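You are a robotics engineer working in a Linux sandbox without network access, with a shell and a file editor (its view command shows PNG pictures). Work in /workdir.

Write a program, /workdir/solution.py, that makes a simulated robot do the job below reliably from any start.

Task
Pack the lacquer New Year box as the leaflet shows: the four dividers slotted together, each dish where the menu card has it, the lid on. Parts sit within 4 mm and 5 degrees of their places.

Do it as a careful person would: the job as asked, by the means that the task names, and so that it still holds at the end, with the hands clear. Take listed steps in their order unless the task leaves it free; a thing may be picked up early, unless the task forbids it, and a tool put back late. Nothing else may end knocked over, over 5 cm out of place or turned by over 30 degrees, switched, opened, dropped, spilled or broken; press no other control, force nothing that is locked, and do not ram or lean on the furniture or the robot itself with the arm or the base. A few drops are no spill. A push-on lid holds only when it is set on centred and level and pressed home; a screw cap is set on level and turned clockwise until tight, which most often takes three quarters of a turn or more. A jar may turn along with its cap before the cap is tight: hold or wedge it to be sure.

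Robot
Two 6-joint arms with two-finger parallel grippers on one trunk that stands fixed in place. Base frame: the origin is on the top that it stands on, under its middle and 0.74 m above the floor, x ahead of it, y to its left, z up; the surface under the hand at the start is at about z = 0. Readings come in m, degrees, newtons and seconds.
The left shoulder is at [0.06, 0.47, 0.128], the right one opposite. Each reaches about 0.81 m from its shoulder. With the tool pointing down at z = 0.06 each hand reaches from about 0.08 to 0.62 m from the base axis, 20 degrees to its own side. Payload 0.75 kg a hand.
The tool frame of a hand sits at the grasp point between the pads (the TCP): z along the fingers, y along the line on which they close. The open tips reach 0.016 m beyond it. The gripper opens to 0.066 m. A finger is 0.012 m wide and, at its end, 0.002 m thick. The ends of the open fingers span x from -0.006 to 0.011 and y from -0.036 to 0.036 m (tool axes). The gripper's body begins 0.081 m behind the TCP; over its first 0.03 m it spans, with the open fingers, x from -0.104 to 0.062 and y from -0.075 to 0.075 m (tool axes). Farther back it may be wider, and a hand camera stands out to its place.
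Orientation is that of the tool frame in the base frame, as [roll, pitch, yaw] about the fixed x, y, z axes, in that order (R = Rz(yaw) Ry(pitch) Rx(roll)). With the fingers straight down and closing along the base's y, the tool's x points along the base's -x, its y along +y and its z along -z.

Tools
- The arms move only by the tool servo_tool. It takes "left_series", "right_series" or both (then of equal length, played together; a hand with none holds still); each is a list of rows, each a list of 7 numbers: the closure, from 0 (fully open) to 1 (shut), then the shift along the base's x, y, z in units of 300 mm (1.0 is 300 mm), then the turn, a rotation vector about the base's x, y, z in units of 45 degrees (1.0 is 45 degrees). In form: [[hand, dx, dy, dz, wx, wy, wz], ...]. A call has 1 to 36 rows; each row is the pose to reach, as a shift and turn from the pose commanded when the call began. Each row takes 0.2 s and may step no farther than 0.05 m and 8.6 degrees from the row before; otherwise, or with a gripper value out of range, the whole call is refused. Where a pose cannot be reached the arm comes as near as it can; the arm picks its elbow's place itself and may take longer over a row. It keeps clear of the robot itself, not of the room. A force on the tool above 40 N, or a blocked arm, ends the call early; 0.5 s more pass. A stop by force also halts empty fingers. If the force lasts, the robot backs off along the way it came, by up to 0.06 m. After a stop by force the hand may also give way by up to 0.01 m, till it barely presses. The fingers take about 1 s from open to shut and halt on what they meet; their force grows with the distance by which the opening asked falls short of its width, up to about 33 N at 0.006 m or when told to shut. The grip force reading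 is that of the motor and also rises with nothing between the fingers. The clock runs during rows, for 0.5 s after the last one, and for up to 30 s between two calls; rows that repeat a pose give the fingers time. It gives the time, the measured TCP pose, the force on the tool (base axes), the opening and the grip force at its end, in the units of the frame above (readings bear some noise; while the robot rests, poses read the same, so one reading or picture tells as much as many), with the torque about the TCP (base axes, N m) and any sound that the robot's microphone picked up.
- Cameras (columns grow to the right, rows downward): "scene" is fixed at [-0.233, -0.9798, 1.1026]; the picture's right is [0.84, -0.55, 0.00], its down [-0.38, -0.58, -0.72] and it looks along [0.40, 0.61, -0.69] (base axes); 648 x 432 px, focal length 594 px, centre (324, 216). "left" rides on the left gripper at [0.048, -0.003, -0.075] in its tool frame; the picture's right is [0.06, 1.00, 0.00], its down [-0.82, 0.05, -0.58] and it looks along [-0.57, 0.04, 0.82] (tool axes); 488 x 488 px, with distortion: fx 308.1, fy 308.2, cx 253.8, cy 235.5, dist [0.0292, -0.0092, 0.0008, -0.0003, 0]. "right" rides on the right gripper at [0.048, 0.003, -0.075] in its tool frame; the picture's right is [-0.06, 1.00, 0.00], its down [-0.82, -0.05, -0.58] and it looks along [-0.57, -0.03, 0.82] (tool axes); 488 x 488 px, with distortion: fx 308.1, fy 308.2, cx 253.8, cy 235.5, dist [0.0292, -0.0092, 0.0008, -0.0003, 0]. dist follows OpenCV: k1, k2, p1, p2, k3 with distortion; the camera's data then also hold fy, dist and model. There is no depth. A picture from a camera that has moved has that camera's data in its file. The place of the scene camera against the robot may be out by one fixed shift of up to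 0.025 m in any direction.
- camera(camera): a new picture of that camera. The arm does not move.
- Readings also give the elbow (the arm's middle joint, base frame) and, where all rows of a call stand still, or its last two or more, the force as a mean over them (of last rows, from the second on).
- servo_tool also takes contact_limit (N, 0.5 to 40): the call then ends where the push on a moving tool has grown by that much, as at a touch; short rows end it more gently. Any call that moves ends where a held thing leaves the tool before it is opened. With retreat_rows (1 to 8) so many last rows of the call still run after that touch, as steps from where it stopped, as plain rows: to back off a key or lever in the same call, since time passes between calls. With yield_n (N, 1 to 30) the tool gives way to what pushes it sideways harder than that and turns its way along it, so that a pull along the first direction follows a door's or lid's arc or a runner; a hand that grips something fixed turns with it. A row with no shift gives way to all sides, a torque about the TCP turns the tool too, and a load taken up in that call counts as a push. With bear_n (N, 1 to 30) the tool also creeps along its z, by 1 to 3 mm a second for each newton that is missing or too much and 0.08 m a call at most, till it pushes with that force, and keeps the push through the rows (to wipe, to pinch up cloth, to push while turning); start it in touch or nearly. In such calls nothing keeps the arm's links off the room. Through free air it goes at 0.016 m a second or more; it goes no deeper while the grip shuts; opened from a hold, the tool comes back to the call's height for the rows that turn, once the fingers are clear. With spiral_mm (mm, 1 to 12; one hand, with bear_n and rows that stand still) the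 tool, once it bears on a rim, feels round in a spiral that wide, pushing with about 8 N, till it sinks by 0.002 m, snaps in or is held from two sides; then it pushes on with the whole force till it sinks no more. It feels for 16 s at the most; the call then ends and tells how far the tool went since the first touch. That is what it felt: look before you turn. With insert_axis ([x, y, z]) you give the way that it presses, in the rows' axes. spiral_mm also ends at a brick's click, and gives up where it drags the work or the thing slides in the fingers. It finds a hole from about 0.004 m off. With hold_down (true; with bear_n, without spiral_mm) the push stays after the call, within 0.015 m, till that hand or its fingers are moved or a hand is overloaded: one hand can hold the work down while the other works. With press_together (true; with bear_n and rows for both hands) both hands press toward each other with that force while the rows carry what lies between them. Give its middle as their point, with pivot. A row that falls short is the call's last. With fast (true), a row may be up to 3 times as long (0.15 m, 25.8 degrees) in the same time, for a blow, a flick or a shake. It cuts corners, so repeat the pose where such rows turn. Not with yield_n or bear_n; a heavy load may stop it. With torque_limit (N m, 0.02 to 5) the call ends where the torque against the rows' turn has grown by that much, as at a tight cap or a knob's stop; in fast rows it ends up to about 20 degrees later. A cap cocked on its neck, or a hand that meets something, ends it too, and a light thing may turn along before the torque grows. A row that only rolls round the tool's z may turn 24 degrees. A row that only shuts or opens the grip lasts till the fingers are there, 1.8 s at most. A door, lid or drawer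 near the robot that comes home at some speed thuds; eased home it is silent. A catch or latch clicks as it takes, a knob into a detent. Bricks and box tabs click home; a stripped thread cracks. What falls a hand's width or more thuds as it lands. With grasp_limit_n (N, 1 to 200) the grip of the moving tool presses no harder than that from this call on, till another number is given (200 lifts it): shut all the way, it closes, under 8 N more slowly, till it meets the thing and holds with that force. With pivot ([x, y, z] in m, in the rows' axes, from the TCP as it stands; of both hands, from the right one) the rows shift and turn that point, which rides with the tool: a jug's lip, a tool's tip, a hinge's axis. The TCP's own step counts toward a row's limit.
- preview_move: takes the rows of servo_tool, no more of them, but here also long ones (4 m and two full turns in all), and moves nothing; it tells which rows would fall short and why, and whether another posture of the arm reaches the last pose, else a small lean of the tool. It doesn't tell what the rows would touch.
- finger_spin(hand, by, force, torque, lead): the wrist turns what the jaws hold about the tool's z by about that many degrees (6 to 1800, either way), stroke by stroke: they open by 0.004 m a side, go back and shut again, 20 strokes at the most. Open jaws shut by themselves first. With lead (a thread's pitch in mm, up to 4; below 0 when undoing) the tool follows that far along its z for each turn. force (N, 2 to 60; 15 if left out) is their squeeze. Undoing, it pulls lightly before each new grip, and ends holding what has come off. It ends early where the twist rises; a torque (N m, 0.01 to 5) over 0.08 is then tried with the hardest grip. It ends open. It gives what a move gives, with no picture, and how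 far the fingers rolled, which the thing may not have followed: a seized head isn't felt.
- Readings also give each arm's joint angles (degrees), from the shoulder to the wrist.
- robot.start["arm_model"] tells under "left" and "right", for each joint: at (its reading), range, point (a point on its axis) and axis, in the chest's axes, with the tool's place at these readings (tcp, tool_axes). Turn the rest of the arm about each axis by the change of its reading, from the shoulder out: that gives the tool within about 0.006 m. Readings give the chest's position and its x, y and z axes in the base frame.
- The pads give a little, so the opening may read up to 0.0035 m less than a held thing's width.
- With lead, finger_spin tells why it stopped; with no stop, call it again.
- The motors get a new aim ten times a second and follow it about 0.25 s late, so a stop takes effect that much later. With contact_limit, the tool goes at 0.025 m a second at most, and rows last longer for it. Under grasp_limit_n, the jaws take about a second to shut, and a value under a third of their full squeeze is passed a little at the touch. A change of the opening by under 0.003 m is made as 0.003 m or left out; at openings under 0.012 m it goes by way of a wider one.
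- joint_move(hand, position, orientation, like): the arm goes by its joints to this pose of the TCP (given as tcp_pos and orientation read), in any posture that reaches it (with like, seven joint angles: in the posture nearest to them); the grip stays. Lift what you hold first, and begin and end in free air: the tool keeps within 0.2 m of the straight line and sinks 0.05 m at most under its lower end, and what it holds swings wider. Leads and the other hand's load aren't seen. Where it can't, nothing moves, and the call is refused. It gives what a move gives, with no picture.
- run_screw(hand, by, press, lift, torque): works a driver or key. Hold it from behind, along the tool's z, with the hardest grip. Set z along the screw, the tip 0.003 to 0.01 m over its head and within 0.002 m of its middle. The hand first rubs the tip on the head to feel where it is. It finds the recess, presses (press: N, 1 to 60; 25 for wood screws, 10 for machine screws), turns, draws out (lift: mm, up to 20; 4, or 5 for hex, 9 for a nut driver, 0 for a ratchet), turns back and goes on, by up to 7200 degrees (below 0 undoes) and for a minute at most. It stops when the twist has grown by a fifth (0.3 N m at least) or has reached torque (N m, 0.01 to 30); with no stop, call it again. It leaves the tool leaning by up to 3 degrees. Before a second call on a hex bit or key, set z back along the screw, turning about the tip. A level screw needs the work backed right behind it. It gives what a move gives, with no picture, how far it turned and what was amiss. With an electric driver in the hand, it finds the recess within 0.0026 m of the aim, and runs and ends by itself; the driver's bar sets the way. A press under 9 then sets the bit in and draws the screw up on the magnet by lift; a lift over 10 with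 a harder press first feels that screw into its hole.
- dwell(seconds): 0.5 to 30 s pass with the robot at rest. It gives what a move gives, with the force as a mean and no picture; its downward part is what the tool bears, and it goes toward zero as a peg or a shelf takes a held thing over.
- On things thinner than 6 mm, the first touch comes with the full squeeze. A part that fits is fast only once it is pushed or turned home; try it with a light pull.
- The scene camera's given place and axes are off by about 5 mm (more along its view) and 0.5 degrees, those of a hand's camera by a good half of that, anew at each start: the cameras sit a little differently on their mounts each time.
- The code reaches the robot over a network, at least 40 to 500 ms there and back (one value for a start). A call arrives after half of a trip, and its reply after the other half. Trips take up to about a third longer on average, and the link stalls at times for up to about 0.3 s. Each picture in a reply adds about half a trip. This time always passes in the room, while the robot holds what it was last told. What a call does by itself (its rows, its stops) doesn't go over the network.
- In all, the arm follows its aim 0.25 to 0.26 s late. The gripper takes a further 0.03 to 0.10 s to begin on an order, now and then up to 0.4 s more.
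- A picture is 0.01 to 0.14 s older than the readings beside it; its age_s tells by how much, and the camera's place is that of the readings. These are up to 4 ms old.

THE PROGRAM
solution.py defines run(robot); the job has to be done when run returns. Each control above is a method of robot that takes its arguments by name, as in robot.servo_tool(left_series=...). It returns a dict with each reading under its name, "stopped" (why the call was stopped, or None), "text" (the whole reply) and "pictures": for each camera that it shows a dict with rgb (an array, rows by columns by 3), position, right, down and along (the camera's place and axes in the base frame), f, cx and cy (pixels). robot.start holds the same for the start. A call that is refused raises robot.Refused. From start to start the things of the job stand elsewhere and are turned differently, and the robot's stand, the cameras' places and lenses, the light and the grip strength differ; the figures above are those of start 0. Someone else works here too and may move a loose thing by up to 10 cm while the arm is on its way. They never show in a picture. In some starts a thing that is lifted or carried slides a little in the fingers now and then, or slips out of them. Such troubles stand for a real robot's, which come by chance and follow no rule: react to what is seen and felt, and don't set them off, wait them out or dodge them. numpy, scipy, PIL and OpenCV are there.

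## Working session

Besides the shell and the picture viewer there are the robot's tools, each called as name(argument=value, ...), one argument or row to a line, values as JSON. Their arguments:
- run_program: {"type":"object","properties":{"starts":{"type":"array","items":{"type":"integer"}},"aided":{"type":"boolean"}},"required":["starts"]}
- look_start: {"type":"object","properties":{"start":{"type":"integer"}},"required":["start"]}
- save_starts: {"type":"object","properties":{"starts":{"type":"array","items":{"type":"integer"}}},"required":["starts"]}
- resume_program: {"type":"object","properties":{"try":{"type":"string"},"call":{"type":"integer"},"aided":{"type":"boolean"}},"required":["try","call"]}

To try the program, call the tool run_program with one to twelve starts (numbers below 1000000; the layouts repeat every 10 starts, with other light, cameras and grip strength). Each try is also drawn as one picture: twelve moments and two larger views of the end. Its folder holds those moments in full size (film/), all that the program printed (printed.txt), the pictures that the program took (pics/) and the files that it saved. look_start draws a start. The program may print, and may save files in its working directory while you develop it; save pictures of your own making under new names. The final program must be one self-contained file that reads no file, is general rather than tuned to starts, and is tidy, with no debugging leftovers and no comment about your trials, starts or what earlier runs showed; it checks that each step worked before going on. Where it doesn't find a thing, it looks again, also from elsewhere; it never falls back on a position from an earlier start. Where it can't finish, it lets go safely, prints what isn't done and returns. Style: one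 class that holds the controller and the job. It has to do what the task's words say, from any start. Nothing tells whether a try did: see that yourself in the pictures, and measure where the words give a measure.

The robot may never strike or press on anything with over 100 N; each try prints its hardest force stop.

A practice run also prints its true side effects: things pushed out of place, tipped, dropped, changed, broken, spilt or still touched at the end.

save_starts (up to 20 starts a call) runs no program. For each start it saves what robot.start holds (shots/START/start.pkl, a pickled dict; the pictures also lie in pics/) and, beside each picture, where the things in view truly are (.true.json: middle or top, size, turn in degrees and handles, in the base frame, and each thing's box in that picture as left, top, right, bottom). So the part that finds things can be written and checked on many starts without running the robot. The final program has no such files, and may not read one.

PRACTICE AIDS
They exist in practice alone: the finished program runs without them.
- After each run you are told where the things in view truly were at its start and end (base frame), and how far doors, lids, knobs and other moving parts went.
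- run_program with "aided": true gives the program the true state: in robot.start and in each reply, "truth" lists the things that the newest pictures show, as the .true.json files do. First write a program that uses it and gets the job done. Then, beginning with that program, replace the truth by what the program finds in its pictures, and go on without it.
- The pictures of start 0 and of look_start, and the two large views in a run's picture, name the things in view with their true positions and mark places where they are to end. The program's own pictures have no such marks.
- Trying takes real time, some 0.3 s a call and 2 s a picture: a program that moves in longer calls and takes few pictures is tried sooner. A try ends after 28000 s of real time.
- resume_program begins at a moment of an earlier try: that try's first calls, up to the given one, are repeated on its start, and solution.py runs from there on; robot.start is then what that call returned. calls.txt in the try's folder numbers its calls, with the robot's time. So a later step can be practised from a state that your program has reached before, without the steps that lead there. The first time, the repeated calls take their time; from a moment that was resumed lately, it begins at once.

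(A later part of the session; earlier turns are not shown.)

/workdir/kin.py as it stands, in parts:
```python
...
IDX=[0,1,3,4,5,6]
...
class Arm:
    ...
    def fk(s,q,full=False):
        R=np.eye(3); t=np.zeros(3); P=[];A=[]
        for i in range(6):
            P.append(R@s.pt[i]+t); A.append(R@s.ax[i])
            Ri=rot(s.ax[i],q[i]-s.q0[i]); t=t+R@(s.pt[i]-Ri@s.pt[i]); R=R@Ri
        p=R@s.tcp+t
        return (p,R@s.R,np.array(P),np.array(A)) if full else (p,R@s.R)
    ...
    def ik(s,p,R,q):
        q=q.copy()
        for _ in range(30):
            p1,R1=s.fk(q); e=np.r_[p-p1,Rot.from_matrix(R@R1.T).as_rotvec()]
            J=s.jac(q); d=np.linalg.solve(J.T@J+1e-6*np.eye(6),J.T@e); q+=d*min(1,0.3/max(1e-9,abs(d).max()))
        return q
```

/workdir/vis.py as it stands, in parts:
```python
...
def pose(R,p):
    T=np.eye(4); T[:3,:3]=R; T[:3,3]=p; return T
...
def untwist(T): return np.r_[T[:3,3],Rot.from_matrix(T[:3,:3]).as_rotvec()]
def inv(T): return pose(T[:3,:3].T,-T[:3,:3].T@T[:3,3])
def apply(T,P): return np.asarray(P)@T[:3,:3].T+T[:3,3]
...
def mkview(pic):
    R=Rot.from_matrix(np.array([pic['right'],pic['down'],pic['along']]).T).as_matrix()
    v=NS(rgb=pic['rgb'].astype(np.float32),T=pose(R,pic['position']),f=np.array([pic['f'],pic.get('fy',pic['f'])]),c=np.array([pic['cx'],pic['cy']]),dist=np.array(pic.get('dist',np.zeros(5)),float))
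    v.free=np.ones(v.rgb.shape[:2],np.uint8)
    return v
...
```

View /workdir/v/a.png

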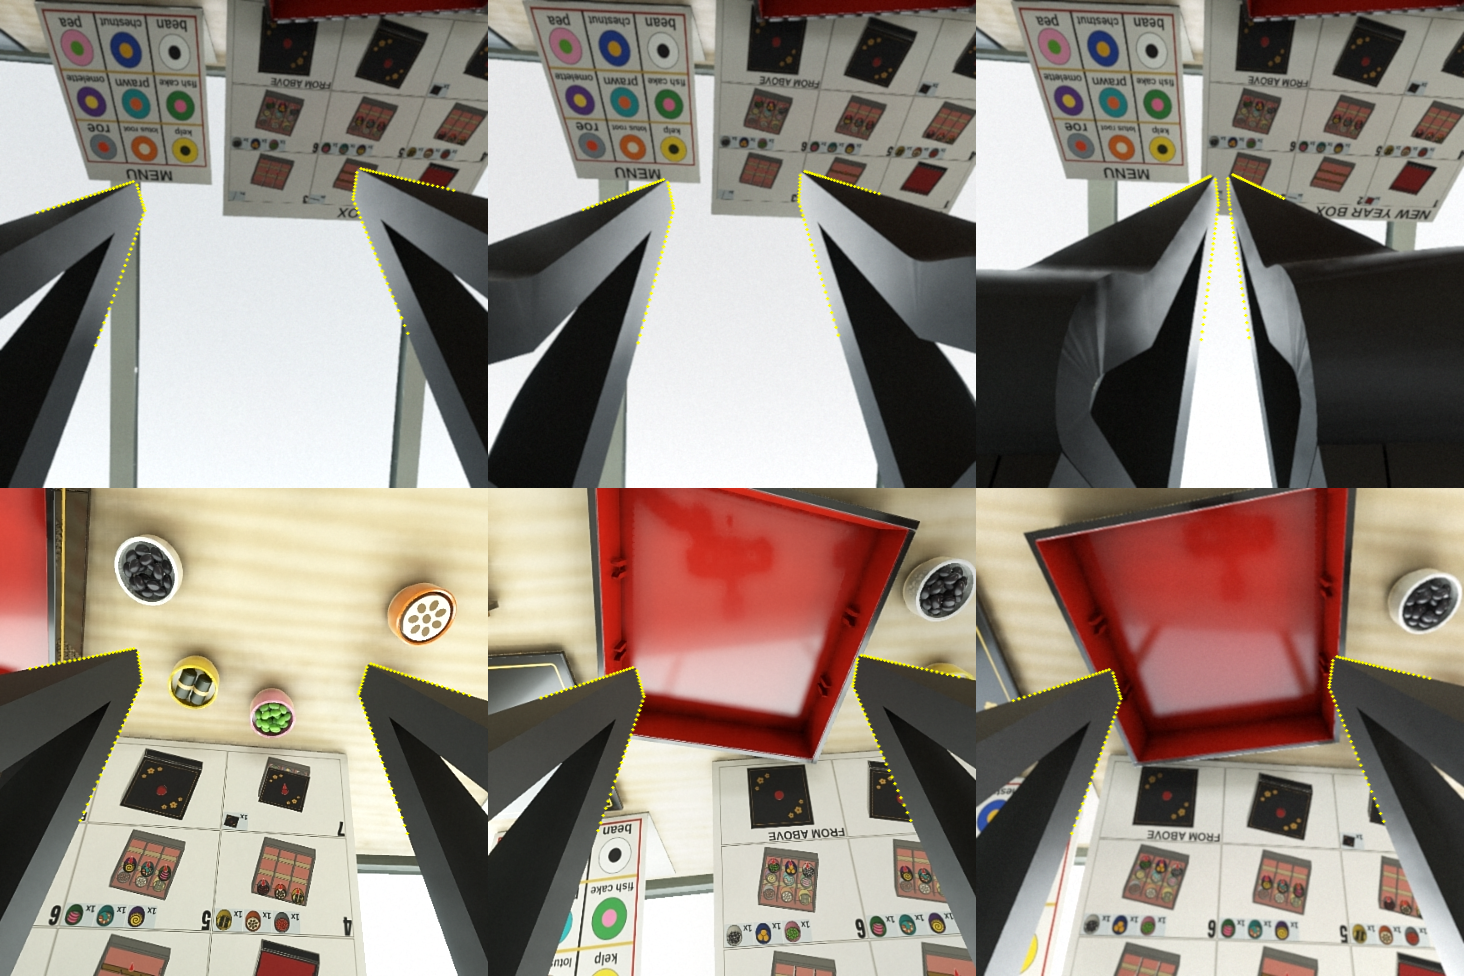

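```bash
cd /workdir; cat > an7.py <<'EOF'
import pickle,sys,glob
from vis import *
from kin import *
np.set_printoptions(precision=2,suppress=True,linewidth=220)
def toolT(o,h): return pose(Rot.from_euler('xyz',o[h+'_orientation'],degrees=True).as_matrix(),o[h+'_tcp_pos'])
for i in (1,2,8):
    L=pickle.load(open(f'runs/004_start{i}/log.pkl','rb')); a=Arm(L[0][1],'right')
    A=[];B=[];C=[]
    for e in L:
        if e[0]!='pic': continue
        p,R=a.fk(np.radians(np.array(e[3]['right_joint angles'])[IDX])); F=pose(R,p); T=toolT(e[3],'right'); Cm=mkview(e[2]['pictures']['right']).T
        A.append(untwist(inv(F)@T)); B.append(untwist(inv(F)@Cm)); C.append(np.r_[untwist(inv(T)@Cm)[:3],Cm[:3,3]-apply(T,[.048,.003,-.075])])
    for n,m in (('tcp-fk',A),('cam-fk',B),('cam-tcp',C)): m=np.array(m)*1e3; print(i,n,m.mean(0),m.std(0))
    if i==2: print(np.array(C)[::4]*1e3)
    print('play')
    prev=None; E=[]
    for e in L[:44 if i!=8 else 44]:
        if e[0]=='move' and e[1]=='right':
            o=e[4]; T=toolT(o,'right'); q=a.ik(T[:3,3],T[:3,:3],np.radians(np.array(o['right_joint angles'])[IDX])); qc=a.ik(e[2],e[3],q)
            if prev is not None: E.append(np.degrees(np.r_[q-prev,q-qc]))
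            prev=q
    E=np.array(E)[:19]
    for j in range(6): print('  j',j,'pos',E[E[:,j]>.5,6+j],'neg',E[E[:,j]<-.5,6+j])
EOF
python3 an7.py
```

```text
1 tcp-fk [-0.04 -0.13  0.07 -0.03  0.06  0.25] [0.29 0.23 0.28 0.72 0.96 0.9 ]
1 cam-fk [  47.39    2.57  -74.26 -469.24 -499.05 1574.16] [0.43 0.26 0.27 1.28 0.9  0.78]
1 cam-tcp [ 47.43   2.69 -74.33   0.53   0.19  -0.72] [0.28 0.25 0.15 0.24 0.32 0.16]
play
  j 0 pos [-0.24  0.   -0.02 -0.    0.24  0.08 -0.33 -0.41] neg [ 0.07  0.4   0.46  0.37  0.18 -0.01 -0.14  0.11]
  j 1 pos [-0.36 -0.68 -0.69 -0.5  -0.64 -0.51 -0.46 -0.63] neg [1.18 1.28 1.37 0.98 0.95 1.02 1.08 1.38 0.89 0.83 1.26]
  j 2 pos [-0.31 -0.71 -0.05 -0.71 -0.12 -0.39 -0.5  -0.11 -0.67 -0.06 -0.01] neg [-0.16  0.36  0.35  0.42  0.31  0.14  0.64]
  j 3 pos [-0.2  -0.63 -0.75 -0.49 -0.05 -0.01  0.16  0.13] neg [ 0.11 -0.2  -0.19 -0.47 -0.2   0.42  0.24  0.6 ]
  j 4 pos [ 0.17 -0.29 -0.08 -0.08 -0.16 -0.26 -0.29] neg [ 0.16  0.39  0.28  0.5   0.16  0.43  0.32 -0.08  0.64  0.13  0.31]
  j 5 pos [-0.16  0.31 -0.18  0.16  0.13  0.2  -0.39 -0.53] neg [ 0.08  0.84  0.68  0.51  0.66  0.02  0.25 -0.1   0.03  0.12]
2 tcp-fk [ 0.07  0.03 -0.15  0.02  0.06 -0.12] [0.21 0.18 0.27 0.8  0.92 0.85]
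2 cam-fk [  47.55    3.05  -74.13 -468.64 -498.55 1575.01] [0.3  0.25 0.22 0.89 0.89 0.79]
2 cam-tcp [ 47.48   3.02 -73.98   0.12   0.49  -1.03] [0.3  0.23 0.18 0.21 0.33 0.15]
[[ 47.83   3.13 -74.02   0.16   0.11  -0.98]
 [ 47.83   3.1  -73.93   0.2    0.02  -1.07]
 [ 47.87   2.98 -74.12   0.11  -0.08  -0.88]
 [ 47.05   3.12 -73.96   0.46   0.17  -1.32]
 [ 48.06   3.12 -73.77  -0.11   0.09  -1.23]
 [ 47.29   3.19 -73.87   0.52   0.43  -1.17]
 [ 47.65   3.22 -73.78   0.17   0.54  -1.15]
 [ 47.44   3.46 -74.18  -0.12   0.65  -0.87]
 [ 47.4    2.86 -73.88   0.22   0.72  -1.04]
 [ 47.45   2.54 -73.91   0.32   0.73  -1.04]
 [ 47.13   2.66 -74.19  -0.05   0.83  -0.91]
 [ 47.82   2.56 -74.15   0.41   0.28  -0.84]
 [ 47.42   2.95 -73.79   0.     0.74  -1.12]
 [ 47.58   3.01 -73.79  -0.06   0.59  -1.14]
 [ 47.59   2.95 -74.03   0.     0.54  -0.91]
 [ 47.57   3.12 -73.88  -0.16   0.59  -1.04]]
play
  j 0 pos [-0.13  0.22  0.14  0.02 -0.12 -0.14 -0.08 -0.44] neg [-0.04  0.09  0.36  0.01 -0.01 -0.01  0.05 -0.18]
  j 1 pos [-1.6  -0.91 -0.77 -0.62 -0.89 -1.17 -0.33 -0.72] neg [1.83 1.51 1.59 1.33 1.41 1.23 1.28 1.28 1.37 1.42 1.45]
  j 2 pos [-0.63 -0.85  0.04 -0.78 -0.24 -0.82 -0.36 -0.02 -0.1  -0.33 -0.53] neg [ 2.43  0.19  0.55  0.89  1.26 -0.38  0.24]
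  j 3 pos [-0.53 -0.47 -0.75 -0.38 -0.23 -0.06 -0.01  0.31  0.35] neg [-0.3  -0.36 -0.42 -0.23 -0.1   0.03  0.51  0.46]
  j 4 pos [-1.54 -0.    0.12 -0.71 -0.58  0.12 -0.25] neg [ 0.24  0.41  0.66  0.59  0.09  0.11  0.19 -0.18  0.02  0.32  0.31  0.31]
  j 5 pos [-0.63 -0.46  0.2   0.13  0.69 -0.18 -0.12 -0.16 -0.64] neg [ 0.62  0.19  0.2   0.5   0.16  0.15 -0.02  0.53 -0.25]
8 tcp-fk [ 0.07 -0.02  0.03  0.34  0.19  0.28] [0.2  0.22 0.25 0.89 0.75 0.77]
8 cam-fk [  47.69    3.02  -74.21 -469.03 -497.66 1574.19] [0.28 0.27 0.24 0.94 1.01 0.78]
8 cam-tcp [ 47.63   3.   -74.23  -0.03   0.2   -0.8 ] [0.24 0.22 0.17 0.22 0.32 0.16]
play
  j 0 pos [-0.06 -0.23  0.07 -0.02  0.02 -0.21 -0.26 -0.46 -0.19] neg [ 0.32  0.04  0.23  0.18 -0.32  0.14 -0.11 -0.07  0.02]
  j 1 pos [-0.74 -0.75 -1.   -0.88 -0.59 -0.6  -0.63] neg [0.9  0.93 0.92 0.84 0.85 1.   0.84 0.97 0.97 0.8  1.15]
  j 2 pos [ 0.19  0.11  0.33  0.19  0.12 -0.03  0.29  0.    0.05  0.21] neg [1.14 1.59 1.32 1.24 1.01 1.14 1.13 0.83]
  j 3 pos [-0.21 -0.49 -0.61 -0.28 -0.08 -0.16  0.03  0.16  0.26] neg [-0.09 -0.1  -0.31 -0.01  0.19  0.11  0.52]
  j 4 pos [-0.44 -1.03 -0.36 -0.41 -0.58 -0.33 -0.61 -0.44 -0.2 ] neg [ 0.02  0.14  0.15 -0.18 -0.05 -0.3  -0.23  0.08  0.02 -0.13]
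  j 5 pos [ 0.05 -0.18 -0.01  0.25 -0.18  0.   -0.28 -0.11 -0.31] neg [0.29 0.28 0.43 0.35 0.15 0.23 0.02 0.02 0.35 0.12]
```

```bash
cd /workdir; cat > core.py <<'EOF'
import numpy as np, cv2, pickle
from types import SimpleNamespace as NS
from scipy.spatial.transform import Rotation as Rot
from vis import pose,twist,untwist,inv,apply,flat
HANDS=('left','right')
JOINTS=[0,1,3,4,5,6]
def grip_pose(p,yaw=0,pitch=0,roll=0):
    return pose(Rot.from_euler('ZYX',[yaw,pitch,roll],degrees=True).as_matrix()@np.diag([-1.,1,-1]),p)
def between(A,B,t):
    return pose(cv2.Rodrigues(t*Rot.from_matrix(B[:3,:3]@A[:3,:3].T).as_rotvec())[0]@A[:3,:3],A[:3,3]+t*(B[:3,3]-A[:3,3]))
def gap(A,B):
    return np.r_[B[:3,3]-A[:3,3],Rot.from_matrix(B[:3,:3]@A[:3,:3].T).as_rotvec()]
def chain(arm,q):
    q=np.asarray(q); a=(q-arm.q0)[...,None,None]
    S=np.eye(4)+np.sin(a)*arm.K+(1-np.cos(a))*arm.K2
    F=[S[...,0,:,:]]
    for i in range(1,6): F.append(F[-1]@S[...,i,:,:])
    T=F[-1]@arm.T0; F=np.stack(F,-3)
    axes=(F[...,:3,:3]@arm.axes[...,None])[...,0]; pts=(F[...,:3,:3]@arm.points[...,None])[...,0]+F[...,:3,3]
    return T,axes,pts
def jac(arm,q):
    T,A,P=chain(arm,q); return np.vstack([np.cross(A,T[:3,3]-P).T,A.T])
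def solve(arm,f,T,q):
    q=q.copy()
    for _ in range(40):
        e=gap(f(q),T)
        if abs(e).max()<1e-6: return q
        J=jac(arm,q); d=np.linalg.solve(J.T@J+1e-6*np.eye(6),J.T@e); q+=d*min(1,0.3/abs(d).max())
    return None
def make_arm(start,h):
    m=start['arm_model'][h]; chest=np.array(start['chest position'])
    a=NS(name=h,q0=np.radians(m['at'])[JOINTS],points=np.array(m['point'])[JOINTS]+chest,axes=np.array(m['axis'])[JOINTS],limits=np.radians(m['range'])[JOINTS])
    a.axes/=np.linalg.norm(a.axes,axis=1)[:,None]
    a.K=np.zeros((6,4,4))
    for i,(w,p) in enumerate(zip(a.axes,a.points)):
        a.K[i,:3,:3]=np.cross(np.eye(3),w); a.K[i,:3,3]=-np.cross(w,p)
    a.K2=a.K@a.K
    a.T0=pose(Rot.from_matrix(np.array(m['tool_axes']).T).as_matrix(),np.array(m['tcp'])+chest)
    return a
class Ctl:
    def __init__(s,robot):
        s.robot=robot; s.arms={h:make_arm(robot.start,h) for h in HANDS}; s.log=[('start',robot.start)]
        s.read(robot.start)
        for a in s.arms.values():
            a.cmd=a.q.copy(); a.closure=0.; a.play=np.zeros((6,2)); a.play[:,1]=np.radians([.15,1,.45,.1,.25,.2])
            a.cov=np.tile(np.diag(np.radians([.5,.2])**2),(6,1,1))
    def read(s,o):
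        s.last=o
        for h,a in s.arms.items():
            q=np.radians(o[h+'_joint angles'])[JOINTS]
            T=pose(Rot.from_euler('xyz',o[h+'_orientation'],degrees=True).as_matrix(),o[h+'_tcp_pos'])
            w=np.r_[[1e4]*3,[1500]*3]; J=jac(a,q)*w[:,None]
            a.q=q+np.linalg.solve(J.T@J+1500**2*np.eye(6),J.T@(gap(chain(a,q)[0],T)*w)); a.width=o[h+'_width']
    def true(s,a,q): return chain(a,q)[0]
    def send(s,a,Q,**kw):
        base=chain(a,a.cmd)[0]
        rows=[[float(a.closure),*(gap(base,chain(a,q)[0])/np.r_[[.3]*3,[np.pi/4]*3]).tolist()] for q in Q]
        o=s.robot.servo_tool(**{a.name+'_series':rows},**kw); q0=a.q; s.read(o); a.cmd=Q[-1].copy()
        s.log.append(('move',a.name,q0,a.cmd.copy(),a.q.copy(),{k:v for k,v in o.items() if k not in('pictures',)}))
        odd=[l for l in o['text'].split('\n') if not l.startswith(('left_','right_','time','chest','left joints','right joints'))]
        if odd: print('NOTE',odd)
        return o
    def move(s,h,T,step=0.03,learn=True,hold=1,**kw):
        a=s.arms[h]; A=s.true(a,a.q); g=gap(A,T)
        n=int(np.ceil(max(np.linalg.norm(g[:3])/step,np.linalg.norm(g[3:])/(step*3.3),1e-3)))
        q=a.q; Q=[]; lead=a.cmd-a.q; start=a.q; last=np.zeros(6)
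        for k in range(1,n+1):
            t=k/n
            q1=solve(a,lambda q:s.true(a,q),between(A,T,t),q)
            d=q1-q; moving=abs(d)>np.radians(0.03)
            lead=np.where(moving,a.play[:,0]+np.sign(d)*a.play[:,1],lead); last=np.where(moving,np.sign(d),last)
            q=q1; Q.append(q+lead)
        R=[a.cmd]
        for c in Q:
            g=gap(chain(a,R[-1])[0],chain(a,c)[0]); m=int(max(np.linalg.norm(g[:3])/0.047,np.linalg.norm(g[3:])/0.14))+1
            p=R[-1]; R+=[p+(c-p)*j/m for j in range(1,m+1)]
        R=R[1:]+[R[-1]]*hold
        for i in range(0,len(R),36): o=s.send(a,R[i:i+36],**kw)
        if learn:
            for j in np.flatnonzero(last):
                P=a.cov[j]+np.diag(np.radians([.1,.02])**2)+np.diag([.02,.004])**2*np.sum((q-start)**2)
                H=np.array([1,last[j]]); K=P@H/(H@P@H+np.radians(.06)**2+(0.02*np.linalg.norm(q-start)/n)**2)
                a.play[j]+=K*(a.cmd[j]-a.q[j]-H@a.play[j]); a.cov[j]=P-np.outer(K,H@P); a.play[j,1]=max(a.play[j,1],0)
        return gap(s.true(a,a.q),T)
    def pic(s,h):
        o=s.robot.camera(camera=h); s.log.append(('pic',h,o,s.last,s.arms[h].q.copy() if h in s.arms else None)); return o
    def save(s): pickle.dump(s.log,open('log.pkl','wb'))
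EOF
cat > solution.py <<'EOF'
import sys; sys.path.insert(0,'/workdir')
from core import *
np.set_printoptions(precision=2,suppress=True,linewidth=200)
U=np.r_[[1e3]*3,[57.3]*3]
def run(robot):
    b=Ctl(robot)
    T={t['name']:t for t in robot.start['truth']}
    rng=np.random.default_rng(2)
    b.move('left',grip_pose([0.25,0.3,0.25]))
    def views(h,c,n,yaws,dr):
        a=b.arms[h]
        for yaw in np.linspace(*yaws,n):
            for _ in range(30):
                R=grip_pose([0,0,0],yaw,rng.uniform(-10,30),rng.uniform(-15,15))
                cam=c+rng.uniform(-0.025,0.025,3)*[1,1,0]-R[:3,:3]@[-0.42,0,0.907]*rng.uniform(*dr)
                R[:3,3]=cam-R[:3,:3]@[0.048,0,-0.075]
                q=solve(a,lambda q:chain(a,q)[0],R,a.q)
                if q is not None and (q>a.limits[:,0]+.1).all() and (q<a.limits[:,1]-.1).all() and q[2]>.4 and R[2,3]>.11 and np.hypot(R[0,3]-.06,abs(R[1,3])-.47)>.17 and R[0,3]<.44: break
            else: continue
            b.move(h,R); b.move(h,R); b.pic(h)
    box=np.array(T['lacquer box']['centre'])
    views('right',box*[1,1,2],12,(-40,120),(.2,.32))
    views('right',np.array(T['lacquer lid']['centre']),10,(70,-70),(.2,.32))
    views('right',np.array(T['black divider']['centre']),8,(-20,100),(.17,.28))
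    for p,yaw in (([box[0],box[1],0.13],90),([box[0]+.06,box[1]+.05,0.13],20),([.23,-.43,.13],80)):
        G=grip_pose(p,yaw)
        for k in range(5): print('hover',b.move('right',G)*U)
        for dz in (-.02,-.01,-.005,-.005,-.005):
            G[2,3]+=dz; print('down',dz,b.move('right',G,step=0.004)*U)
        print('again',b.move('right',G)*U,np.degrees(b.arms['right'].play.T).ravel())
        G[2,3]=.15; b.move('right',G)
    views('left',np.array([.3,.13,.02]),10,(-100,30),(.17,.33))
    b.save()
EOF
```

```text
(no output)
```

run_program(
  starts=[2],
  aided=true,
)

```text
start 2: the program ran to its end; ended at 197 s after 157 calls; force stops 0; side effects: none; picture: runs/006_start2/film.png
truly, at the start (base frame, m): lacquer box middle [0.387, -0.134, 0.026], turned -78.0 degrees; gold divider middle [0.188, -0.426, 0.017], turned -95.0 degrees; black divider middle [0.248, -0.431, 0.017], turned -95.0 degrees; gold divider middle [0.218, -0.429, 0.017], turned -95.0 degrees; black divider middle [0.278, -0.434, 0.017], turned -95.0 degrees; bean dish middle [0.34, 0.034, 0.019], turned -101.0 degrees; chestnut dish middle [0.25, 0.229, 0.019], turned -88.0 degrees; pea dish middle [0.448, 0.12, 0.019], turned -26.0 degrees; fish cake dish middle [0.213, 0.04, 0.019], turned 4.0 degrees; prawn dish middle [0.423, 0.214, 0.019], turned 81.0 degrees; omelette dish middle [0.18, 0.113, 0.019], turned 77.0 degrees; kelp dish middle [0.48, 0.041, 0.019], turned 141.0 degrees; lotus root dish middle [0.341, 0.214, 0.019], turned -146.0 degrees; roe dish middle [0.318, 0.118, 0.019], turned -142.0 degrees; lacquer lid middle [0.445, -0.441, 0.018], turned -89.0 degrees; leaflet middle [0.641, -0.054, 0.133], turned -91.0 degrees
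truly, at the end (base frame, m): lacquer box middle [0.387, -0.134, 0.026], turned -78.0 degrees; gold divider middle [0.188, -0.426, 0.017], turned -95.0 degrees; black divider middle [0.248, -0.431, 0.017], turned -95.0 degrees; gold divider middle [0.218, -0.429, 0.017], turned -95.0 degrees; black divider middle [0.278, -0.434, 0.017], turned -95.0 degrees; bean dish middle [0.34, 0.034, 0.019], turned -101.0 degrees; chestnut dish middle [0.25, 0.229, 0.019], turned -88.0 degrees; pea dish middle [0.448, 0.12, 0.019], turned -26.0 degrees; fish cake dish middle [0.213, 0.04, 0.019], turned 4.0 degrees; prawn dish middle [0.423, 0.214, 0.019], turned 81.0 degrees; omelette dish middle [0.18, 0.113, 0.019], turned 77.0 degrees; kelp dish middle [0.48, 0.041, 0.019], turned 141.0 degrees; lotus root dish middle [0.341, 0.214, 0.019], turned -146.0 degrees; roe dish middle [0.318, 0.118, 0.019], turned -142.0 degrees; lacquer lid middle [0.445, -0.441, 0.018], turned -89.0 degrees; divider rack middle [0.233, -0.43, 0.008], turned -95.0 degrees
hover [ 5.24 -4.67  4.99  0.3  -0.19  0.58]
hover [-0.46 -0.9   2.24  0.02 -0.21  0.6 ]
hover [ 0.5   1.51  4.59  0.52 -0.47 -0.09]
hover [ 0.45  1.63  2.6   0.36 -0.3   0.32]
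hover [ 0.62 -1.86 -0.9  -0.23 -0.09 -0.21]
down -0.02 [ 0.96  0.51 -1.27 -0.2   0.23 -0.2 ]
down -0.01 [ 1.15  0.81  1.23  0.09 -0.01 -0.21]
down -0.005 [-0.18  1.2  -0.67  0.15 -0.05  0.01]
down -0.005 [-0.88  0.15  0.04  0.01  0.08  0.2 ]
down -0.005 [-1.07 -0.12 -0.46 -0.05  0.13 -0.01]
again [ 0.37 -0.25  0.7  -0.09 -0.1  -0.  ] [ 0.55 -0.84  0.63 -1.39 -1.7   0.88  0.08  1.06  0.31  0.14  0.04  0.14]
hover [-0.24 -1.7   0.7  -0.11  1.23  0.29]
hover [-2.03  1.42  0.3   0.48  0.71  0.02]
hover [-0.25 -0.34  0.54 -0.24 -0.06  0.04]
hover [-0.7   1.09 -0.9   0.51  0.28 -0.1 ]
hover [ 0.46 -0.39  2.13 -0.09 -0.31  0.12]
down -0.02 [-0.49  1.5   0.2   0.14 -0.02  0.12]
down -0.01 [ 0.43  1.58  3.4   0.11 -0.08  0.1 ]
down -0.005 [-0.45  0.61 -0.94  0.08 -0.05  0.1 ]
down -0.005 [-0.91 -0.59 -2.44 -0.16  0.17  0.07]
down -0.005 [ 0.03 -0.49 -0.41 -0.03  0.08 -0.21]
again [ 0.02 -0.31 -0.02 -0.01  0.06 -0.21] [ 0.27 -0.42 -0.87 -0.5   0.27  0.32  0.08  1.21  0.2   0.09  0.05  0.1 ]
hover [ -2.74  -0.23 -17.02  -0.65   0.42  -0.29]
hover [ 4.42 -0.6   3.18 -0.08 -1.59  0.19]
hover [-0.55 -0.93 -1.08 -0.48  0.31  0.19]
hover [ 0.5   0.33  0.69  0.17 -0.43  0.16]
hover [-0.18  0.11 -0.32 -0.03  0.1   0.21]
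down -0.02 [ 0.82  0.18  0.33 -0.21 -0.17 -0.29]
down -0.01 [-0.14  1.08  0.42 -0.23 -0.09 -0.2 ]
down -0.005 [ 0.22 -0.63 -0.16 -0.06  0.24 -0.23]
down -0.005 [-0.07  0.17 -0.67  0.21 -0.04  0.2 ]
down -0.005 [ 0.24  0.39  0.19  0.04 -0.37  0.12]
again [-0.27 -0.58 -0.82 -0.21  0.66  0.08] [ 1.24  0.47  1.2  -1.31 -2.77  1.77  0.1   0.62  0.29  0.2   0.22  0.14]
```

```bash
cd /workdir; D=$(ls -d runs/*_start2 | tail -1); echo $D; head -30 $D/printed.txt
```

```text
runs/006_start2
hover [ 5.24 -4.67  4.99  0.3  -0.19  0.58]
hover [-0.46 -0.9   2.24  0.02 -0.21  0.6 ]
hover [ 0.5   1.51  4.59  0.52 -0.47 -0.09]
hover [ 0.45  1.63  2.6   0.36 -0.3   0.32]
hover [ 0.62 -1.86 -0.9  -0.23 -0.09 -0.21]
down -0.02 [ 0.96  0.51 -1.27 -0.2   0.23 -0.2 ]
down -0.01 [ 1.15  0.81  1.23  0.09 -0.01 -0.21]
down -0.005 [-0.18  1.2  -0.67  0.15 -0.05  0.01]
down -0.005 [-0.88  0.15  0.04  0.01  0.08  0.2 ]
down -0.005 [-1.07 -0.12 -0.46 -0.05  0.13 -0.01]
again [ 0.37 -0.25  0.7  -0.09 -0.1  -0.  ] [ 0.55 -0.84  0.63 -1.39 -1.7   0.88  0.08  1.06  0.31  0.14  0.04  0.14]
hover [-0.24 -1.7   0.7  -0.11  1.23  0.29]
hover [-2.03  1.42  0.3   0.48  0.71  0.02]
hover [-0.25 -0.34  0.54 -0.24 -0.06  0.04]
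hover [-0.7   1.09 -0.9   0.51  0.28 -0.1 ]
hover [ 0.46 -0.39  2.13 -0.09 -0.31  0.12]
down -0.02 [-0.49  1.5   0.2   0.14 -0.02  0.12]
down -0.01 [ 0.43  1.58  3.4   0.11 -0.08  0.1 ]
down -0.005 [-0.45  0.61 -0.94  0.08 -0.05  0.1 ]
down -0.005 [-0.91 -0.59 -2.44 -0.16  0.17  0.07]
down -0.005 [ 0.03 -0.49 -0.41 -0.03  0.08 -0.21]
again [ 0.02 -0.31 -0.02 -0.01  0.06 -0.21] [ 0.27 -0.42 -0.87 -0.5   0.27  0.32  0.08  1.21  0.2   0.09  0.05  0.1 ]
hover [ -2.74  -0.23 -17.02  -0.65   0.42  -0.29]
hover [ 4.42 -0.6   3.18 -0.08 -1.59  0.19]
hover [-0.55 -0.93 -1.08 -0.48  0.31  0.19]
hover [ 0.5   0.33  0.69  0.17 -0.43  0.16]
hover [-0.18  0.11 -0.32 -0.03  0.1   0.21]
down -0.02 [ 0.82  0.18  0.33 -0.21 -0.17 -0.29]
down -0.01 [-0.14  1.08  0.42 -0.23 -0.09 -0.2 ]
down -0.005 [ 0.22 -0.63 -0.16 -0.06  0.24 -0.23]
```

```bash
cd /workdir; cat > an8.py <<'EOF'
import pickle,sys
from core import *
np.set_printoptions(precision=2,suppress=True,linewidth=220,floatmode='fixed',sign=' ')
L=pickle.load(open(sys.argv[1]+'/log.pkl','rb')); a=make_arm(L[0][1],'right')
M=[e for e in L if e[0]=='move' and e[1]=='right']
pc=None
for i,e in enumerate(M):
    _,h,q0,c,q,o=e
    tau=jac(a,q).T@np.r_[o.get('right_mean force',o['right_force']),o['right_ft_torque']]
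    if pc is not None and eval(sys.argv[2]): print(i,'dcmd',np.degrees(c-pc),'dq',np.degrees(q-q0),'lead',np.degrees(c-q),'tau',-tau)
    pc=c
EOF
python3 an8.py runs/006_start2 "(i<58 and i%6==1) or 60<=i<73 or 84<=i<96"
```

```text
1 dcmd [-0.31 -2.61  1.19  0.82 -0.83  0.02] dq [-0.30  0.20 -0.72  0.56  0.26  0.09] lead [-0.48 -2.50  1.78  1.19 -1.21  0.15] tau [-0.29 -0.86 -0.83 -0.10 -0.36  0.02]
7 dcmd [ 0.27 -2.85  1.87 -0.60 -0.94  0.61] dq [ 0.53 -0.64  1.04 -0.93 -0.70  0.49] lead [-0.02 -1.81  0.90 -0.01 -0.38  0.01] tau [ 0.01  0.30  1.31  0.02  1.12  0.01]
13 dcmd [ 0.08 -2.59  1.37 -0.35 -0.66 -0.59] dq [ 0.05  0.01  0.00 -0.16  0.11 -0.70] lead [ 0.65 -2.16  1.23 -1.28 -0.91 -0.21] tau [-0.21  0.43  1.44 -0.11  1.08  0.03]
19 dcmd [ 0.22  2.78  0.32 -0.31 -0.42  1.70] dq [ 0.05  0.57  1.03 -0.21 -0.75  0.89] lead [ 0.98  0.05  1.54 -1.65 -2.06  1.41] tau [ 0.03  0.87  0.92  0.06  0.11 -0.00]
25 dcmd [ 0.57  0.82 -0.96 -0.88  0.61  0.27] dq [ 0.28  0.99 -1.09 -0.69  0.76 -0.01] lead [ 0.73 -0.28  1.34 -1.28 -1.90  0.98] tau [ 0.07 -0.36 -1.16 -0.18 -0.53  0.02]
31 dcmd [-0.16 -2.44  1.26  0.61 -0.83 -1.61] dq [-0.23 -0.43  0.42  0.87 -0.40 -1.22] lead [ 0.54 -1.75  1.32 -0.92 -1.54  0.21] tau [ 0.02  0.26  1.58 -0.02  0.81 -0.04]
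37 dcmd [-0.55  2.27 -1.26  0.83  0.91  0.20] dq [-0.13  0.77 -0.67  0.30  0.79  0.49] lead [-0.04  0.74  0.06  0.03 -0.37  0.43] tau [-0.34 -0.48 -1.49 -0.27 -0.59  0.04]
43 dcmd [ 0.61  2.39  0.08 -0.90  0.23 -0.99] dq [ 0.36  0.84  0.02 -0.75  0.44 -1.00] lead [ 0.03  1.13  0.73  0.35 -0.18 -1.01] tau [ 0.15  0.50  0.40 -0.06  0.06 -0.01]
49 dcmd [ 0.96  1.64 -1.19 -0.87 -0.37  1.39] dq [ 0.98  0.50 -0.35 -0.84 -0.50  1.31] lead [ 1.23  1.20  0.17 -1.14 -1.59  1.79] tau [ 0.20 -0.11 -1.06  0.17 -0.66  0.02]
55 dcmd [-0.11  1.81  0.57  0.44 -1.27 -0.02] dq [-0.12  0.35  0.75  0.49 -1.32 -0.07] lead [ 0.61  0.47  1.66 -0.44 -2.97  0.56] tau [ 0.07  0.39  0.64  0.02 -0.06  0.02]
60 dcmd [ 26.42  60.56 -67.97  18.17  12.88  32.22] dq [ 27.27  60.93 -66.61  17.74  12.47  33.62] lead [ 0.55  0.03  0.67 -0.94 -1.70  0.96] tau [-0.04 -0.91 -1.77  0.07 -0.88  0.01]
61 dcmd [-1.01 -1.63 -0.37  0.06  0.40 -1.41] dq [-0.90  0.01 -0.56  0.20  0.35 -0.92] lead [ 0.43 -1.62  0.85 -1.08 -1.66  0.47] tau [ 0.15 -1.30 -1.02  0.08 -0.08 -0.02]
62 dcmd [ 0.02 -0.39  1.20 -0.53  0.04 -0.55] dq [-0.05 -0.02  0.49 -0.16  0.07 -0.71] lead [ 0.51 -1.99  1.57 -1.45 -1.68  0.63] tau [-0.01  0.10  1.40 -0.05  1.09 -0.03]
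63 dcmd [ 0.12 -0.30 -1.04  0.03 -0.02  0.60] dq [-0.01 -0.25  0.01 -0.00  0.00  0.39] lead [ 0.64 -2.03  0.51 -1.41 -1.71  0.84] tau [-0.16 -0.79 -0.48 -0.06 -0.01  0.03]
64 dcmd [ 0.08 -0.09 -0.28  0.38 -0.03 -0.52] dq [ 0.20 -0.04 -0.62  0.26  0.10 -0.37] lead [ 0.52 -2.09  0.86 -1.29 -1.83  0.69] tau [-0.33 -1.09 -0.72 -0.12  0.03  0.00]
65 dcmd [-0.12  2.49  3.71 -0.46 -3.84  0.14] dq [-0.06  0.26  3.42 -0.26 -3.87 -0.01] lead [ 0.46  0.14  1.15 -1.50 -1.80  0.84] tau [-0.12  0.46  0.59 -0.10  0.18 -0.00]
66 dcmd [-0.05  0.93  0.74  0.03 -1.34  0.22] dq [ 0.00  0.79  1.19 -0.03 -1.61  0.01] lead [ 0.41  0.28  0.70 -1.44 -1.53  1.05] tau [-0.20  0.29 -0.17 -0.04 -0.20  0.02]
67 dcmd [-0.06  0.39  0.16  0.06 -0.61  0.12] dq [-0.14  0.34  0.06 -0.02 -0.33  0.08] lead [ 0.50  0.33  0.80 -1.37 -1.81  1.09] tau [ 0.24  0.40  0.06  0.13 -0.21  0.02]
68 dcmd [ 0.13  0.34  0.55  0.19 -1.00  0.05] dq [ 0.03  0.42  0.45  0.01 -1.06  0.21] lead [ 0.60  0.25  0.90 -1.18 -1.75  0.92] tau [ 0.23  0.55  0.23  0.12 -0.15  0.03]
69 dcmd [ 0.05  0.24  0.61  0.06 -0.80 -0.41] dq [ 0.01  0.27  0.46  0.00 -0.81 -0.20] lead [ 0.65  0.21  1.05 -1.13 -1.74  0.72] tau [-0.01  0.50  0.65 -0.01  0.17 -0.01]
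70 dcmd [ 0.05 -2.13  0.13  0.05  0.01  0.31] dq [ 0.05 -0.01  0.25  0.20 -0.10 -0.00] lead [ 0.64 -1.90  0.93 -1.28 -1.63  1.03] tau [ 0.02  0.29  1.22  0.06  0.74  0.01]
71 dcmd [ 0.00 -2.72 -9.08 -0.38 11.16  0.04] dq [ 0.28 -2.31 -8.85 -0.43 11.05  0.27] lead [ 0.36 -2.31  0.70 -1.24 -1.52  0.79] tau [-0.06 -0.80 -0.69 -0.02 -0.06  0.02]
72 dcmd [ -1.04  21.89 -30.11   0.34  10.48  69.12] dq [ -0.75  19.01 -28.68  -0.46   8.84  69.54] lead [ 0.07  0.57 -0.74 -0.44  0.12  0.38] tau [-0.20 -1.11 -1.86 -0.10 -1.36  0.04]
84 dcmd [-31.64 -79.13 101.53  -0.22 -24.27 -91.92] dq [-32.44 -77.47  98.18   0.34 -21.12 -92.89] lead [ 0.93 -0.81  1.94 -1.12 -2.39  1.29] tau [ 0.01  0.23  1.22 -0.01  0.73 -0.01]
85 dcmd [ 0.85  3.14  2.87 -0.03 -3.06  1.26] dq [ 0.76  1.26  3.23 -0.09 -2.42  1.23] lead [ 1.03  1.07  1.57 -1.05 -3.04  1.32] tau [ 0.03  0.20  0.47 -0.00 -0.02 -0.03]
86 dcmd [-0.01 -2.39 -0.95 -0.32 -0.69 -0.11] dq [-0.22 -0.71 -0.43 -0.05 -0.80 -0.20] lead [ 1.23 -0.61  1.06 -1.33 -2.93  1.41] tau [-0.03 -0.45 -0.44 -0.01  0.07  0.01]
87 dcmd [ 0.00  1.93  0.64 -0.35  0.70  0.09] dq [ 0.21  0.51  0.04 -0.49  0.32  0.32] lead [ 1.02  0.81  1.66 -1.19 -2.54  1.18] tau [-0.02  0.34  0.58  0.00  0.15  0.03]
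88 dcmd [-0.01 -1.80  0.03  0.38 -0.64 -0.11] dq [-0.07 -0.35  0.01  0.08 -0.22 -0.04] lead [ 1.08 -0.64  1.68 -0.89 -2.96  1.11] tau [-0.10 -0.05  0.43 -0.04  0.32  0.03]
89 dcmd [ 0.06  3.08  3.11 -0.01 -4.59 -0.14] dq [-0.21  1.51  3.23  0.25 -4.52 -0.80] lead [ 1.35  0.94  1.56 -1.15 -3.04  1.76] tau [ 0.02  0.23  0.29  0.06 -0.19  0.03]
90 dcmd [-0.06  0.99  1.38 -0.32 -2.47  0.09] dq [-0.37  1.04  1.42  0.01 -2.54 -0.29] lead [ 1.66  0.89  1.52 -1.47 -2.96  2.14] tau [-0.01  0.24  0.33 -0.04 -0.16 -0.02]
91 dcmd [ 0.52  0.47  0.67 -0.23 -1.17  0.81] dq [ 0.86  0.23  0.78 -0.27 -1.29  0.93] lead [ 1.32  1.13  1.41 -1.43 -2.84  2.02] tau [ 0.03  0.41  0.72 -0.05 -0.13 -0.01]
92 dcmd [-0.33  0.73  0.61 -0.00 -1.14  0.02] dq [-0.06  0.78  0.45 -0.21 -0.89  0.47] lead [ 1.05  1.08  1.58 -1.22 -3.10  1.57] tau [ 0.13  0.21  0.61  0.03  0.05 -0.06]
93 dcmd [-0.15  0.57  0.81  0.39 -1.44 -0.37] dq [-0.32  0.82  0.71  0.26 -1.25 -0.52] lead [ 1.21  0.83  1.67 -1.09 -3.29  1.72] tau [ 0.12  0.11  0.04  0.19 -0.26  0.03]
94 dcmd [ 0.39 -1.73  0.10 -0.42 -0.19  0.40] dq [ 0.27 -0.82  0.32 -0.00 -0.56  0.24] lead [ 1.33 -0.08  1.45 -1.51 -2.92  1.88] tau [ 0.00 -0.14  0.52  0.03  0.46  0.02]
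95 dcmd [ -0.30  -4.64 -10.69  -0.05  15.79  -0.44] dq [ -0.10  -3.99 -10.18  -0.33  14.97  -0.02] lead [ 1.14 -0.74  0.94 -1.24 -2.10  1.46] tau [ 0.10 -0.41 -0.87  0.11  0.06  0.03]
```

```bash
cd /workdir; cat > solution.py <<'EOF'
import sys; sys.path.insert(0,'/workdir')
from core import *
np.set_printoptions(precision=2,suppress=True,linewidth=200,floatmode='fixed',sign=' ')
def run(robot):
    b=Ctl(robot); a=b.arms['right']
    b.move('left',grip_pose([0.25,0.3,0.25]))
    b.move('right',grip_pose([0.36,-0.15,0.15],60))
    out=open('out.txt','w')
    def step(d,n=2):
        q0=a.q.copy(); b.send(a,[a.cmd+np.radians(d)]*n); return np.degrees(a.q-q0)
    for k in range(4): print('null',step(np.zeros(6)),file=out)
    for j in range(6):
        s=[.15,.4,.3,.15,.2,.15][j]; R=[]
        for sg in (1,-1,1):
            for k in range(7): R.append(step(np.eye(6)[j]*s*sg))
        R=np.array(R); print('joint',j,s,R[:,j],'others',abs(np.delete(R,j,1)).max(0),file=out)
    b.save()
EOF
```

```text
(no output)
```

run_program(
  starts=[2],
)

```text
start 2: the program ran to its end; ended at 151 s after 132 calls; force stops 0; side effects: none; picture: runs/007_start2/film.png
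truly, at the start (base frame, m): lacquer box middle [0.387, -0.134, 0.026], turned -78.0 degrees; gold divider middle [0.188, -0.426, 0.017], turned -95.0 degrees; black divider middle [0.248, -0.431, 0.017], turned -95.0 degrees; gold divider middle [0.218, -0.429, 0.017], turned -95.0 degrees; black divider middle [0.278, -0.434, 0.017], turned -95.0 degrees; bean dish middle [0.34, 0.034, 0.019], turned -101.0 degrees; chestnut dish middle [0.25, 0.229, 0.019], turned -88.0 degrees; pea dish middle [0.448, 0.12, 0.019], turned -26.0 degrees; fish cake dish middle [0.213, 0.04, 0.019], turned 4.0 degrees; prawn dish middle [0.423, 0.214, 0.019], turned 81.0 degrees; omelette dish middle [0.18, 0.113, 0.019], turned 77.0 degrees; kelp dish middle [0.48, 0.041, 0.019], turned 141.0 degrees; lotus root dish middle [0.341, 0.214, 0.019], turned -146.0 degrees; roe dish middle [0.318, 0.118, 0.019], turned -142.0 degrees; lacquer lid middle [0.445, -0.441, 0.018], turned -89.0 degrees; leaflet middle [0.641, -0.054, 0.133], turned -91.0 degrees
truly, at the end (base frame, m): lacquer box middle [0.387, -0.134, 0.026], turned -78.0 degrees; gold divider middle [0.188, -0.426, 0.017], turned -95.0 degrees; black divider middle [0.248, -0.431, 0.017], turned -95.0 degrees; gold divider middle [0.218, -0.429, 0.017], turned -95.0 degrees; black divider middle [0.278, -0.434, 0.017], turned -95.0 degrees; bean dish middle [0.34, 0.034, 0.019], turned -101.0 degrees; chestnut dish middle [0.25, 0.229, 0.019], turned -88.0 degrees; pea dish middle [0.448, 0.12, 0.019], turned -26.0 degrees; fish cake dish middle [0.213, 0.04, 0.019], turned 4.0 degrees; prawn dish middle [0.423, 0.214, 0.019], turned 81.0 degrees; omelette dish middle [0.18, 0.113, 0.019], turned 77.0 degrees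; kelp dish middle [0.48, 0.041, 0.019], turned 141.0 degrees; lotus root dish middle [0.341, 0.214, 0.019], turned -146.0 degrees; roe dish middle [0.318, 0.118, 0.019], turned -142.0 degrees; lacquer lid middle [0.445, -0.441, 0.018], turned -89.0 degrees; spinner nut middle [0.237, 0.45, 0.013], turned -90.0 degrees
```

```bash
cd /workdir; D=$(ls -d runs/*_start2 | tail -1); cat $D/out.txt; python3 an8.py $D "4<i<19"
```

```text
null [ 0.00  0.01  0.06 -0.01 -0.01  0.00]
null [-0.02  0.02  0.03  0.02 -0.02 -0.01]
null [-0.00  0.05 -0.01 -0.01  0.03  0.00]
null [ 0.02 -0.04  0.08  0.01 -0.01  0.01]
joint 0 0.15 [-0.02  0.12  0.15  0.15  0.11  0.13  0.20  0.01 -0.02 -0.21 -0.18 -0.11  0.00 -0.23 -0.00  0.01  0.14  0.17  0.10  0.09  0.16] others [ 0.07  0.10  0.05  0.41  0.18]
joint 1 0.4 [ 0.11  0.37  0.35  0.47  0.32  0.40  0.31  0.00  0.04 -0.05  0.01  0.00 -0.28 -0.10 -0.02 -0.04 -0.04 -0.00  0.01  0.01  0.45] others [ 0.11  0.12  0.23  0.33  0.07]
joint 2 0.3 [ 0.04  0.41  0.13  0.50  0.22  0.34  0.35  0.01 -0.08 -0.39 -0.11 -0.29 -0.22 -0.48 -0.02  0.02  0.43  0.32  0.42  0.03  0.18] others [ 0.03  0.14  0.06  0.22  0.05]
joint 3 0.15 [ 0.02  0.41  0.04 -0.01  0.00  0.40  0.04 -0.01  0.03 -0.03 -0.29  0.00 -0.28  0.01 -0.01 -0.00  0.00  0.00  0.42  0.07 -0.02] others [ 0.10  0.03  0.14  0.37  0.12]
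joint 4 0.2 [-0.00 -0.00  0.50  0.00  0.04  0.46  0.00  0.04  0.05 -0.32 -0.01 -0.19 -0.25 -0.13 -0.01  0.04  0.00  0.47  0.04 -0.00  0.46] others [ 0.05  0.02  0.13  0.30  0.04]
joint 5 0.15 [ 0.01  0.00  0.29  0.00  0.00  0.20 -0.01  0.00 -0.00  0.00 -0.01  0.04 -0.29 -0.00  0.00 -0.00 -0.04  0.24  0.10  0.00  0.69] others [ 0.16  0.03  0.06  0.20  0.11]
5 dcmd [ 0.15  0.00  0.00  0.00  0.00  0.00] dq [-0.02  0.01  0.03  0.05 -0.00 -0.17] lead [ 0.61  0.54  0.40 -0.99 -1.06  0.49] tau [ 0.04  0.10 -0.25  0.03 -0.28  0.01]
6 dcmd [ 0.15  0.00  0.00  0.00  0.00  0.00] dq [ 0.12  0.06 -0.01  0.01  0.01 -0.04] lead [ 0.64  0.47  0.42 -1.00 -1.06  0.53] tau [ 0.07  0.26 -0.29  0.03 -0.34  0.00]
7 dcmd [ 0.15  0.00  0.00  0.00  0.00  0.00] dq [ 0.15  0.07 -0.00  0.02 -0.02  0.02] lead [ 0.64  0.41  0.42 -1.01 -1.05  0.51] tau [ 0.06  0.28 -0.25  0.06 -0.34  0.01]
8 dcmd [ 0.15  0.00  0.00  0.00  0.00  0.00] dq [ 0.15  0.00  0.02 -0.00 -0.00  0.03] lead [ 0.63  0.41  0.40 -1.01 -1.04  0.48] tau [ 0.11  0.13 -0.45  0.07 -0.43  0.04]
9 dcmd [ 0.15  0.00  0.00  0.00  0.00  0.00] dq [ 0.11  0.01  0.10 -0.03 -0.41 -0.05] lead [ 0.68  0.40  0.31 -0.99 -0.63  0.53] tau [-0.41  0.42  0.81 -0.14  0.32  0.01]
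10 dcmd [ 0.15  0.00  0.00  0.00  0.00  0.00] dq [ 0.13  0.04 -0.01  0.00  0.01 -0.08] lead [ 0.70  0.36  0.32 -0.99 -0.65  0.61] tau [ 0.20  0.23 -0.20  0.09 -0.24 -0.01]
11 dcmd [ 0.15  0.00  0.00  0.00  0.00  0.00] dq [ 0.20  0.01  0.01 -0.00 -0.01 -0.00] lead [ 0.65  0.35  0.31 -0.98 -0.64  0.61] tau [ 0.10  0.08 -0.22  0.04 -0.16  0.00]
12 dcmd [-0.15  0.00  0.00  0.00  0.00  0.00] dq [ 0.01  0.01  0.02  0.00 -0.01  0.00] lead [ 0.49  0.34  0.30 -0.99 -0.63  0.61] tau [-0.12  0.41  0.24 -0.06 -0.02 -0.01]
13 dcmd [-0.15  0.00  0.00  0.00  0.00  0.00] dq [-0.02  0.03 -0.02 -0.01  0.00 -0.01] lead [ 0.36  0.31  0.32 -0.98 -0.64  0.62] tau [ 0.08 -0.13 -0.46  0.06 -0.20  0.01]
14 dcmd [-0.15  0.00  0.00  0.00  0.00  0.00] dq [-0.21 -0.00  0.02  0.02  0.15 -0.00] lead [ 0.42  0.31  0.30 -1.00 -0.79  0.62] tau [-0.09 -0.28 -0.62 -0.04 -0.26  0.03]
15 dcmd [-0.15  0.00  0.00  0.00  0.00  0.00] dq [-0.18 -0.01 -0.01  0.01  0.00  0.01] lead [ 0.46  0.32  0.31 -1.01 -0.80  0.62] tau [-0.29 -0.44 -0.80 -0.08 -0.34  0.01]
16 dcmd [-0.15  0.00  0.00  0.00  0.00  0.00] dq [-0.11  0.04 -0.03 -0.00  0.03 -0.00] lead [ 0.41  0.28  0.34 -1.00 -0.83  0.62] tau [-0.36  0.26 -0.29 -0.13 -0.31  0.02]
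17 dcmd [-0.15  0.00  0.00  0.00  0.00  0.00] dq [ 0.00  0.01  0.00 -0.00 -0.01 -0.00] lead [ 0.26  0.27  0.33 -1.00 -0.82  0.62] tau [ 0.07  0.40 -0.23  0.02 -0.36 -0.01]
18 dcmd [-0.15  0.00  0.00  0.00  0.00  0.00] dq [-0.23  0.00  0.03  0.00 -0.00 -0.16] lead [ 0.34  0.27  0.30 -1.01 -0.82  0.78] tau [ 0.04  0.06 -0.30  0.00 -0.23 -0.03]
```

```bash
cd /workdir; python3 - <<'EOF'
import pickle
from core import *
import numpy as np
L=pickle.load(open('runs/007_start2/log.pkl','rb'))
M=[e for e in L if e[0]=='move' and e[1]=='right']
C=np.degrees([e[3] for e in M]); Q=np.degrees([e[4] for e in M])
im=np.full((900,1400,3),255,np.uint8)
for j in range(6):
    m=Q[:,j].mean(); y0=150*j+75; s=[60,22,30,60,45,60][j]
    off=np.mean(C[:,j]-Q[:,j])
    for A,col,o in ((C,(0,0,255),off),(Q,(255,0,0),0)):
        pts=np.c_[20+np.arange(len(M))*10.4,y0+25-(A[:,j]-m-o)*s].astype(np.int32)
        cv2.polylines(im,[pts],False,col,1,cv2.LINE_AA)
        for p in pts: cv2.circle(im,tuple(map(int,p)),2,col,-1)
    cv2.putText(im,f'J{j+1} {s}px/deg',(5,y0-50),0,.5,(0,0,0))
cv2.imwrite('v/a.png',im)
EOF
```

```text
(no output)
```

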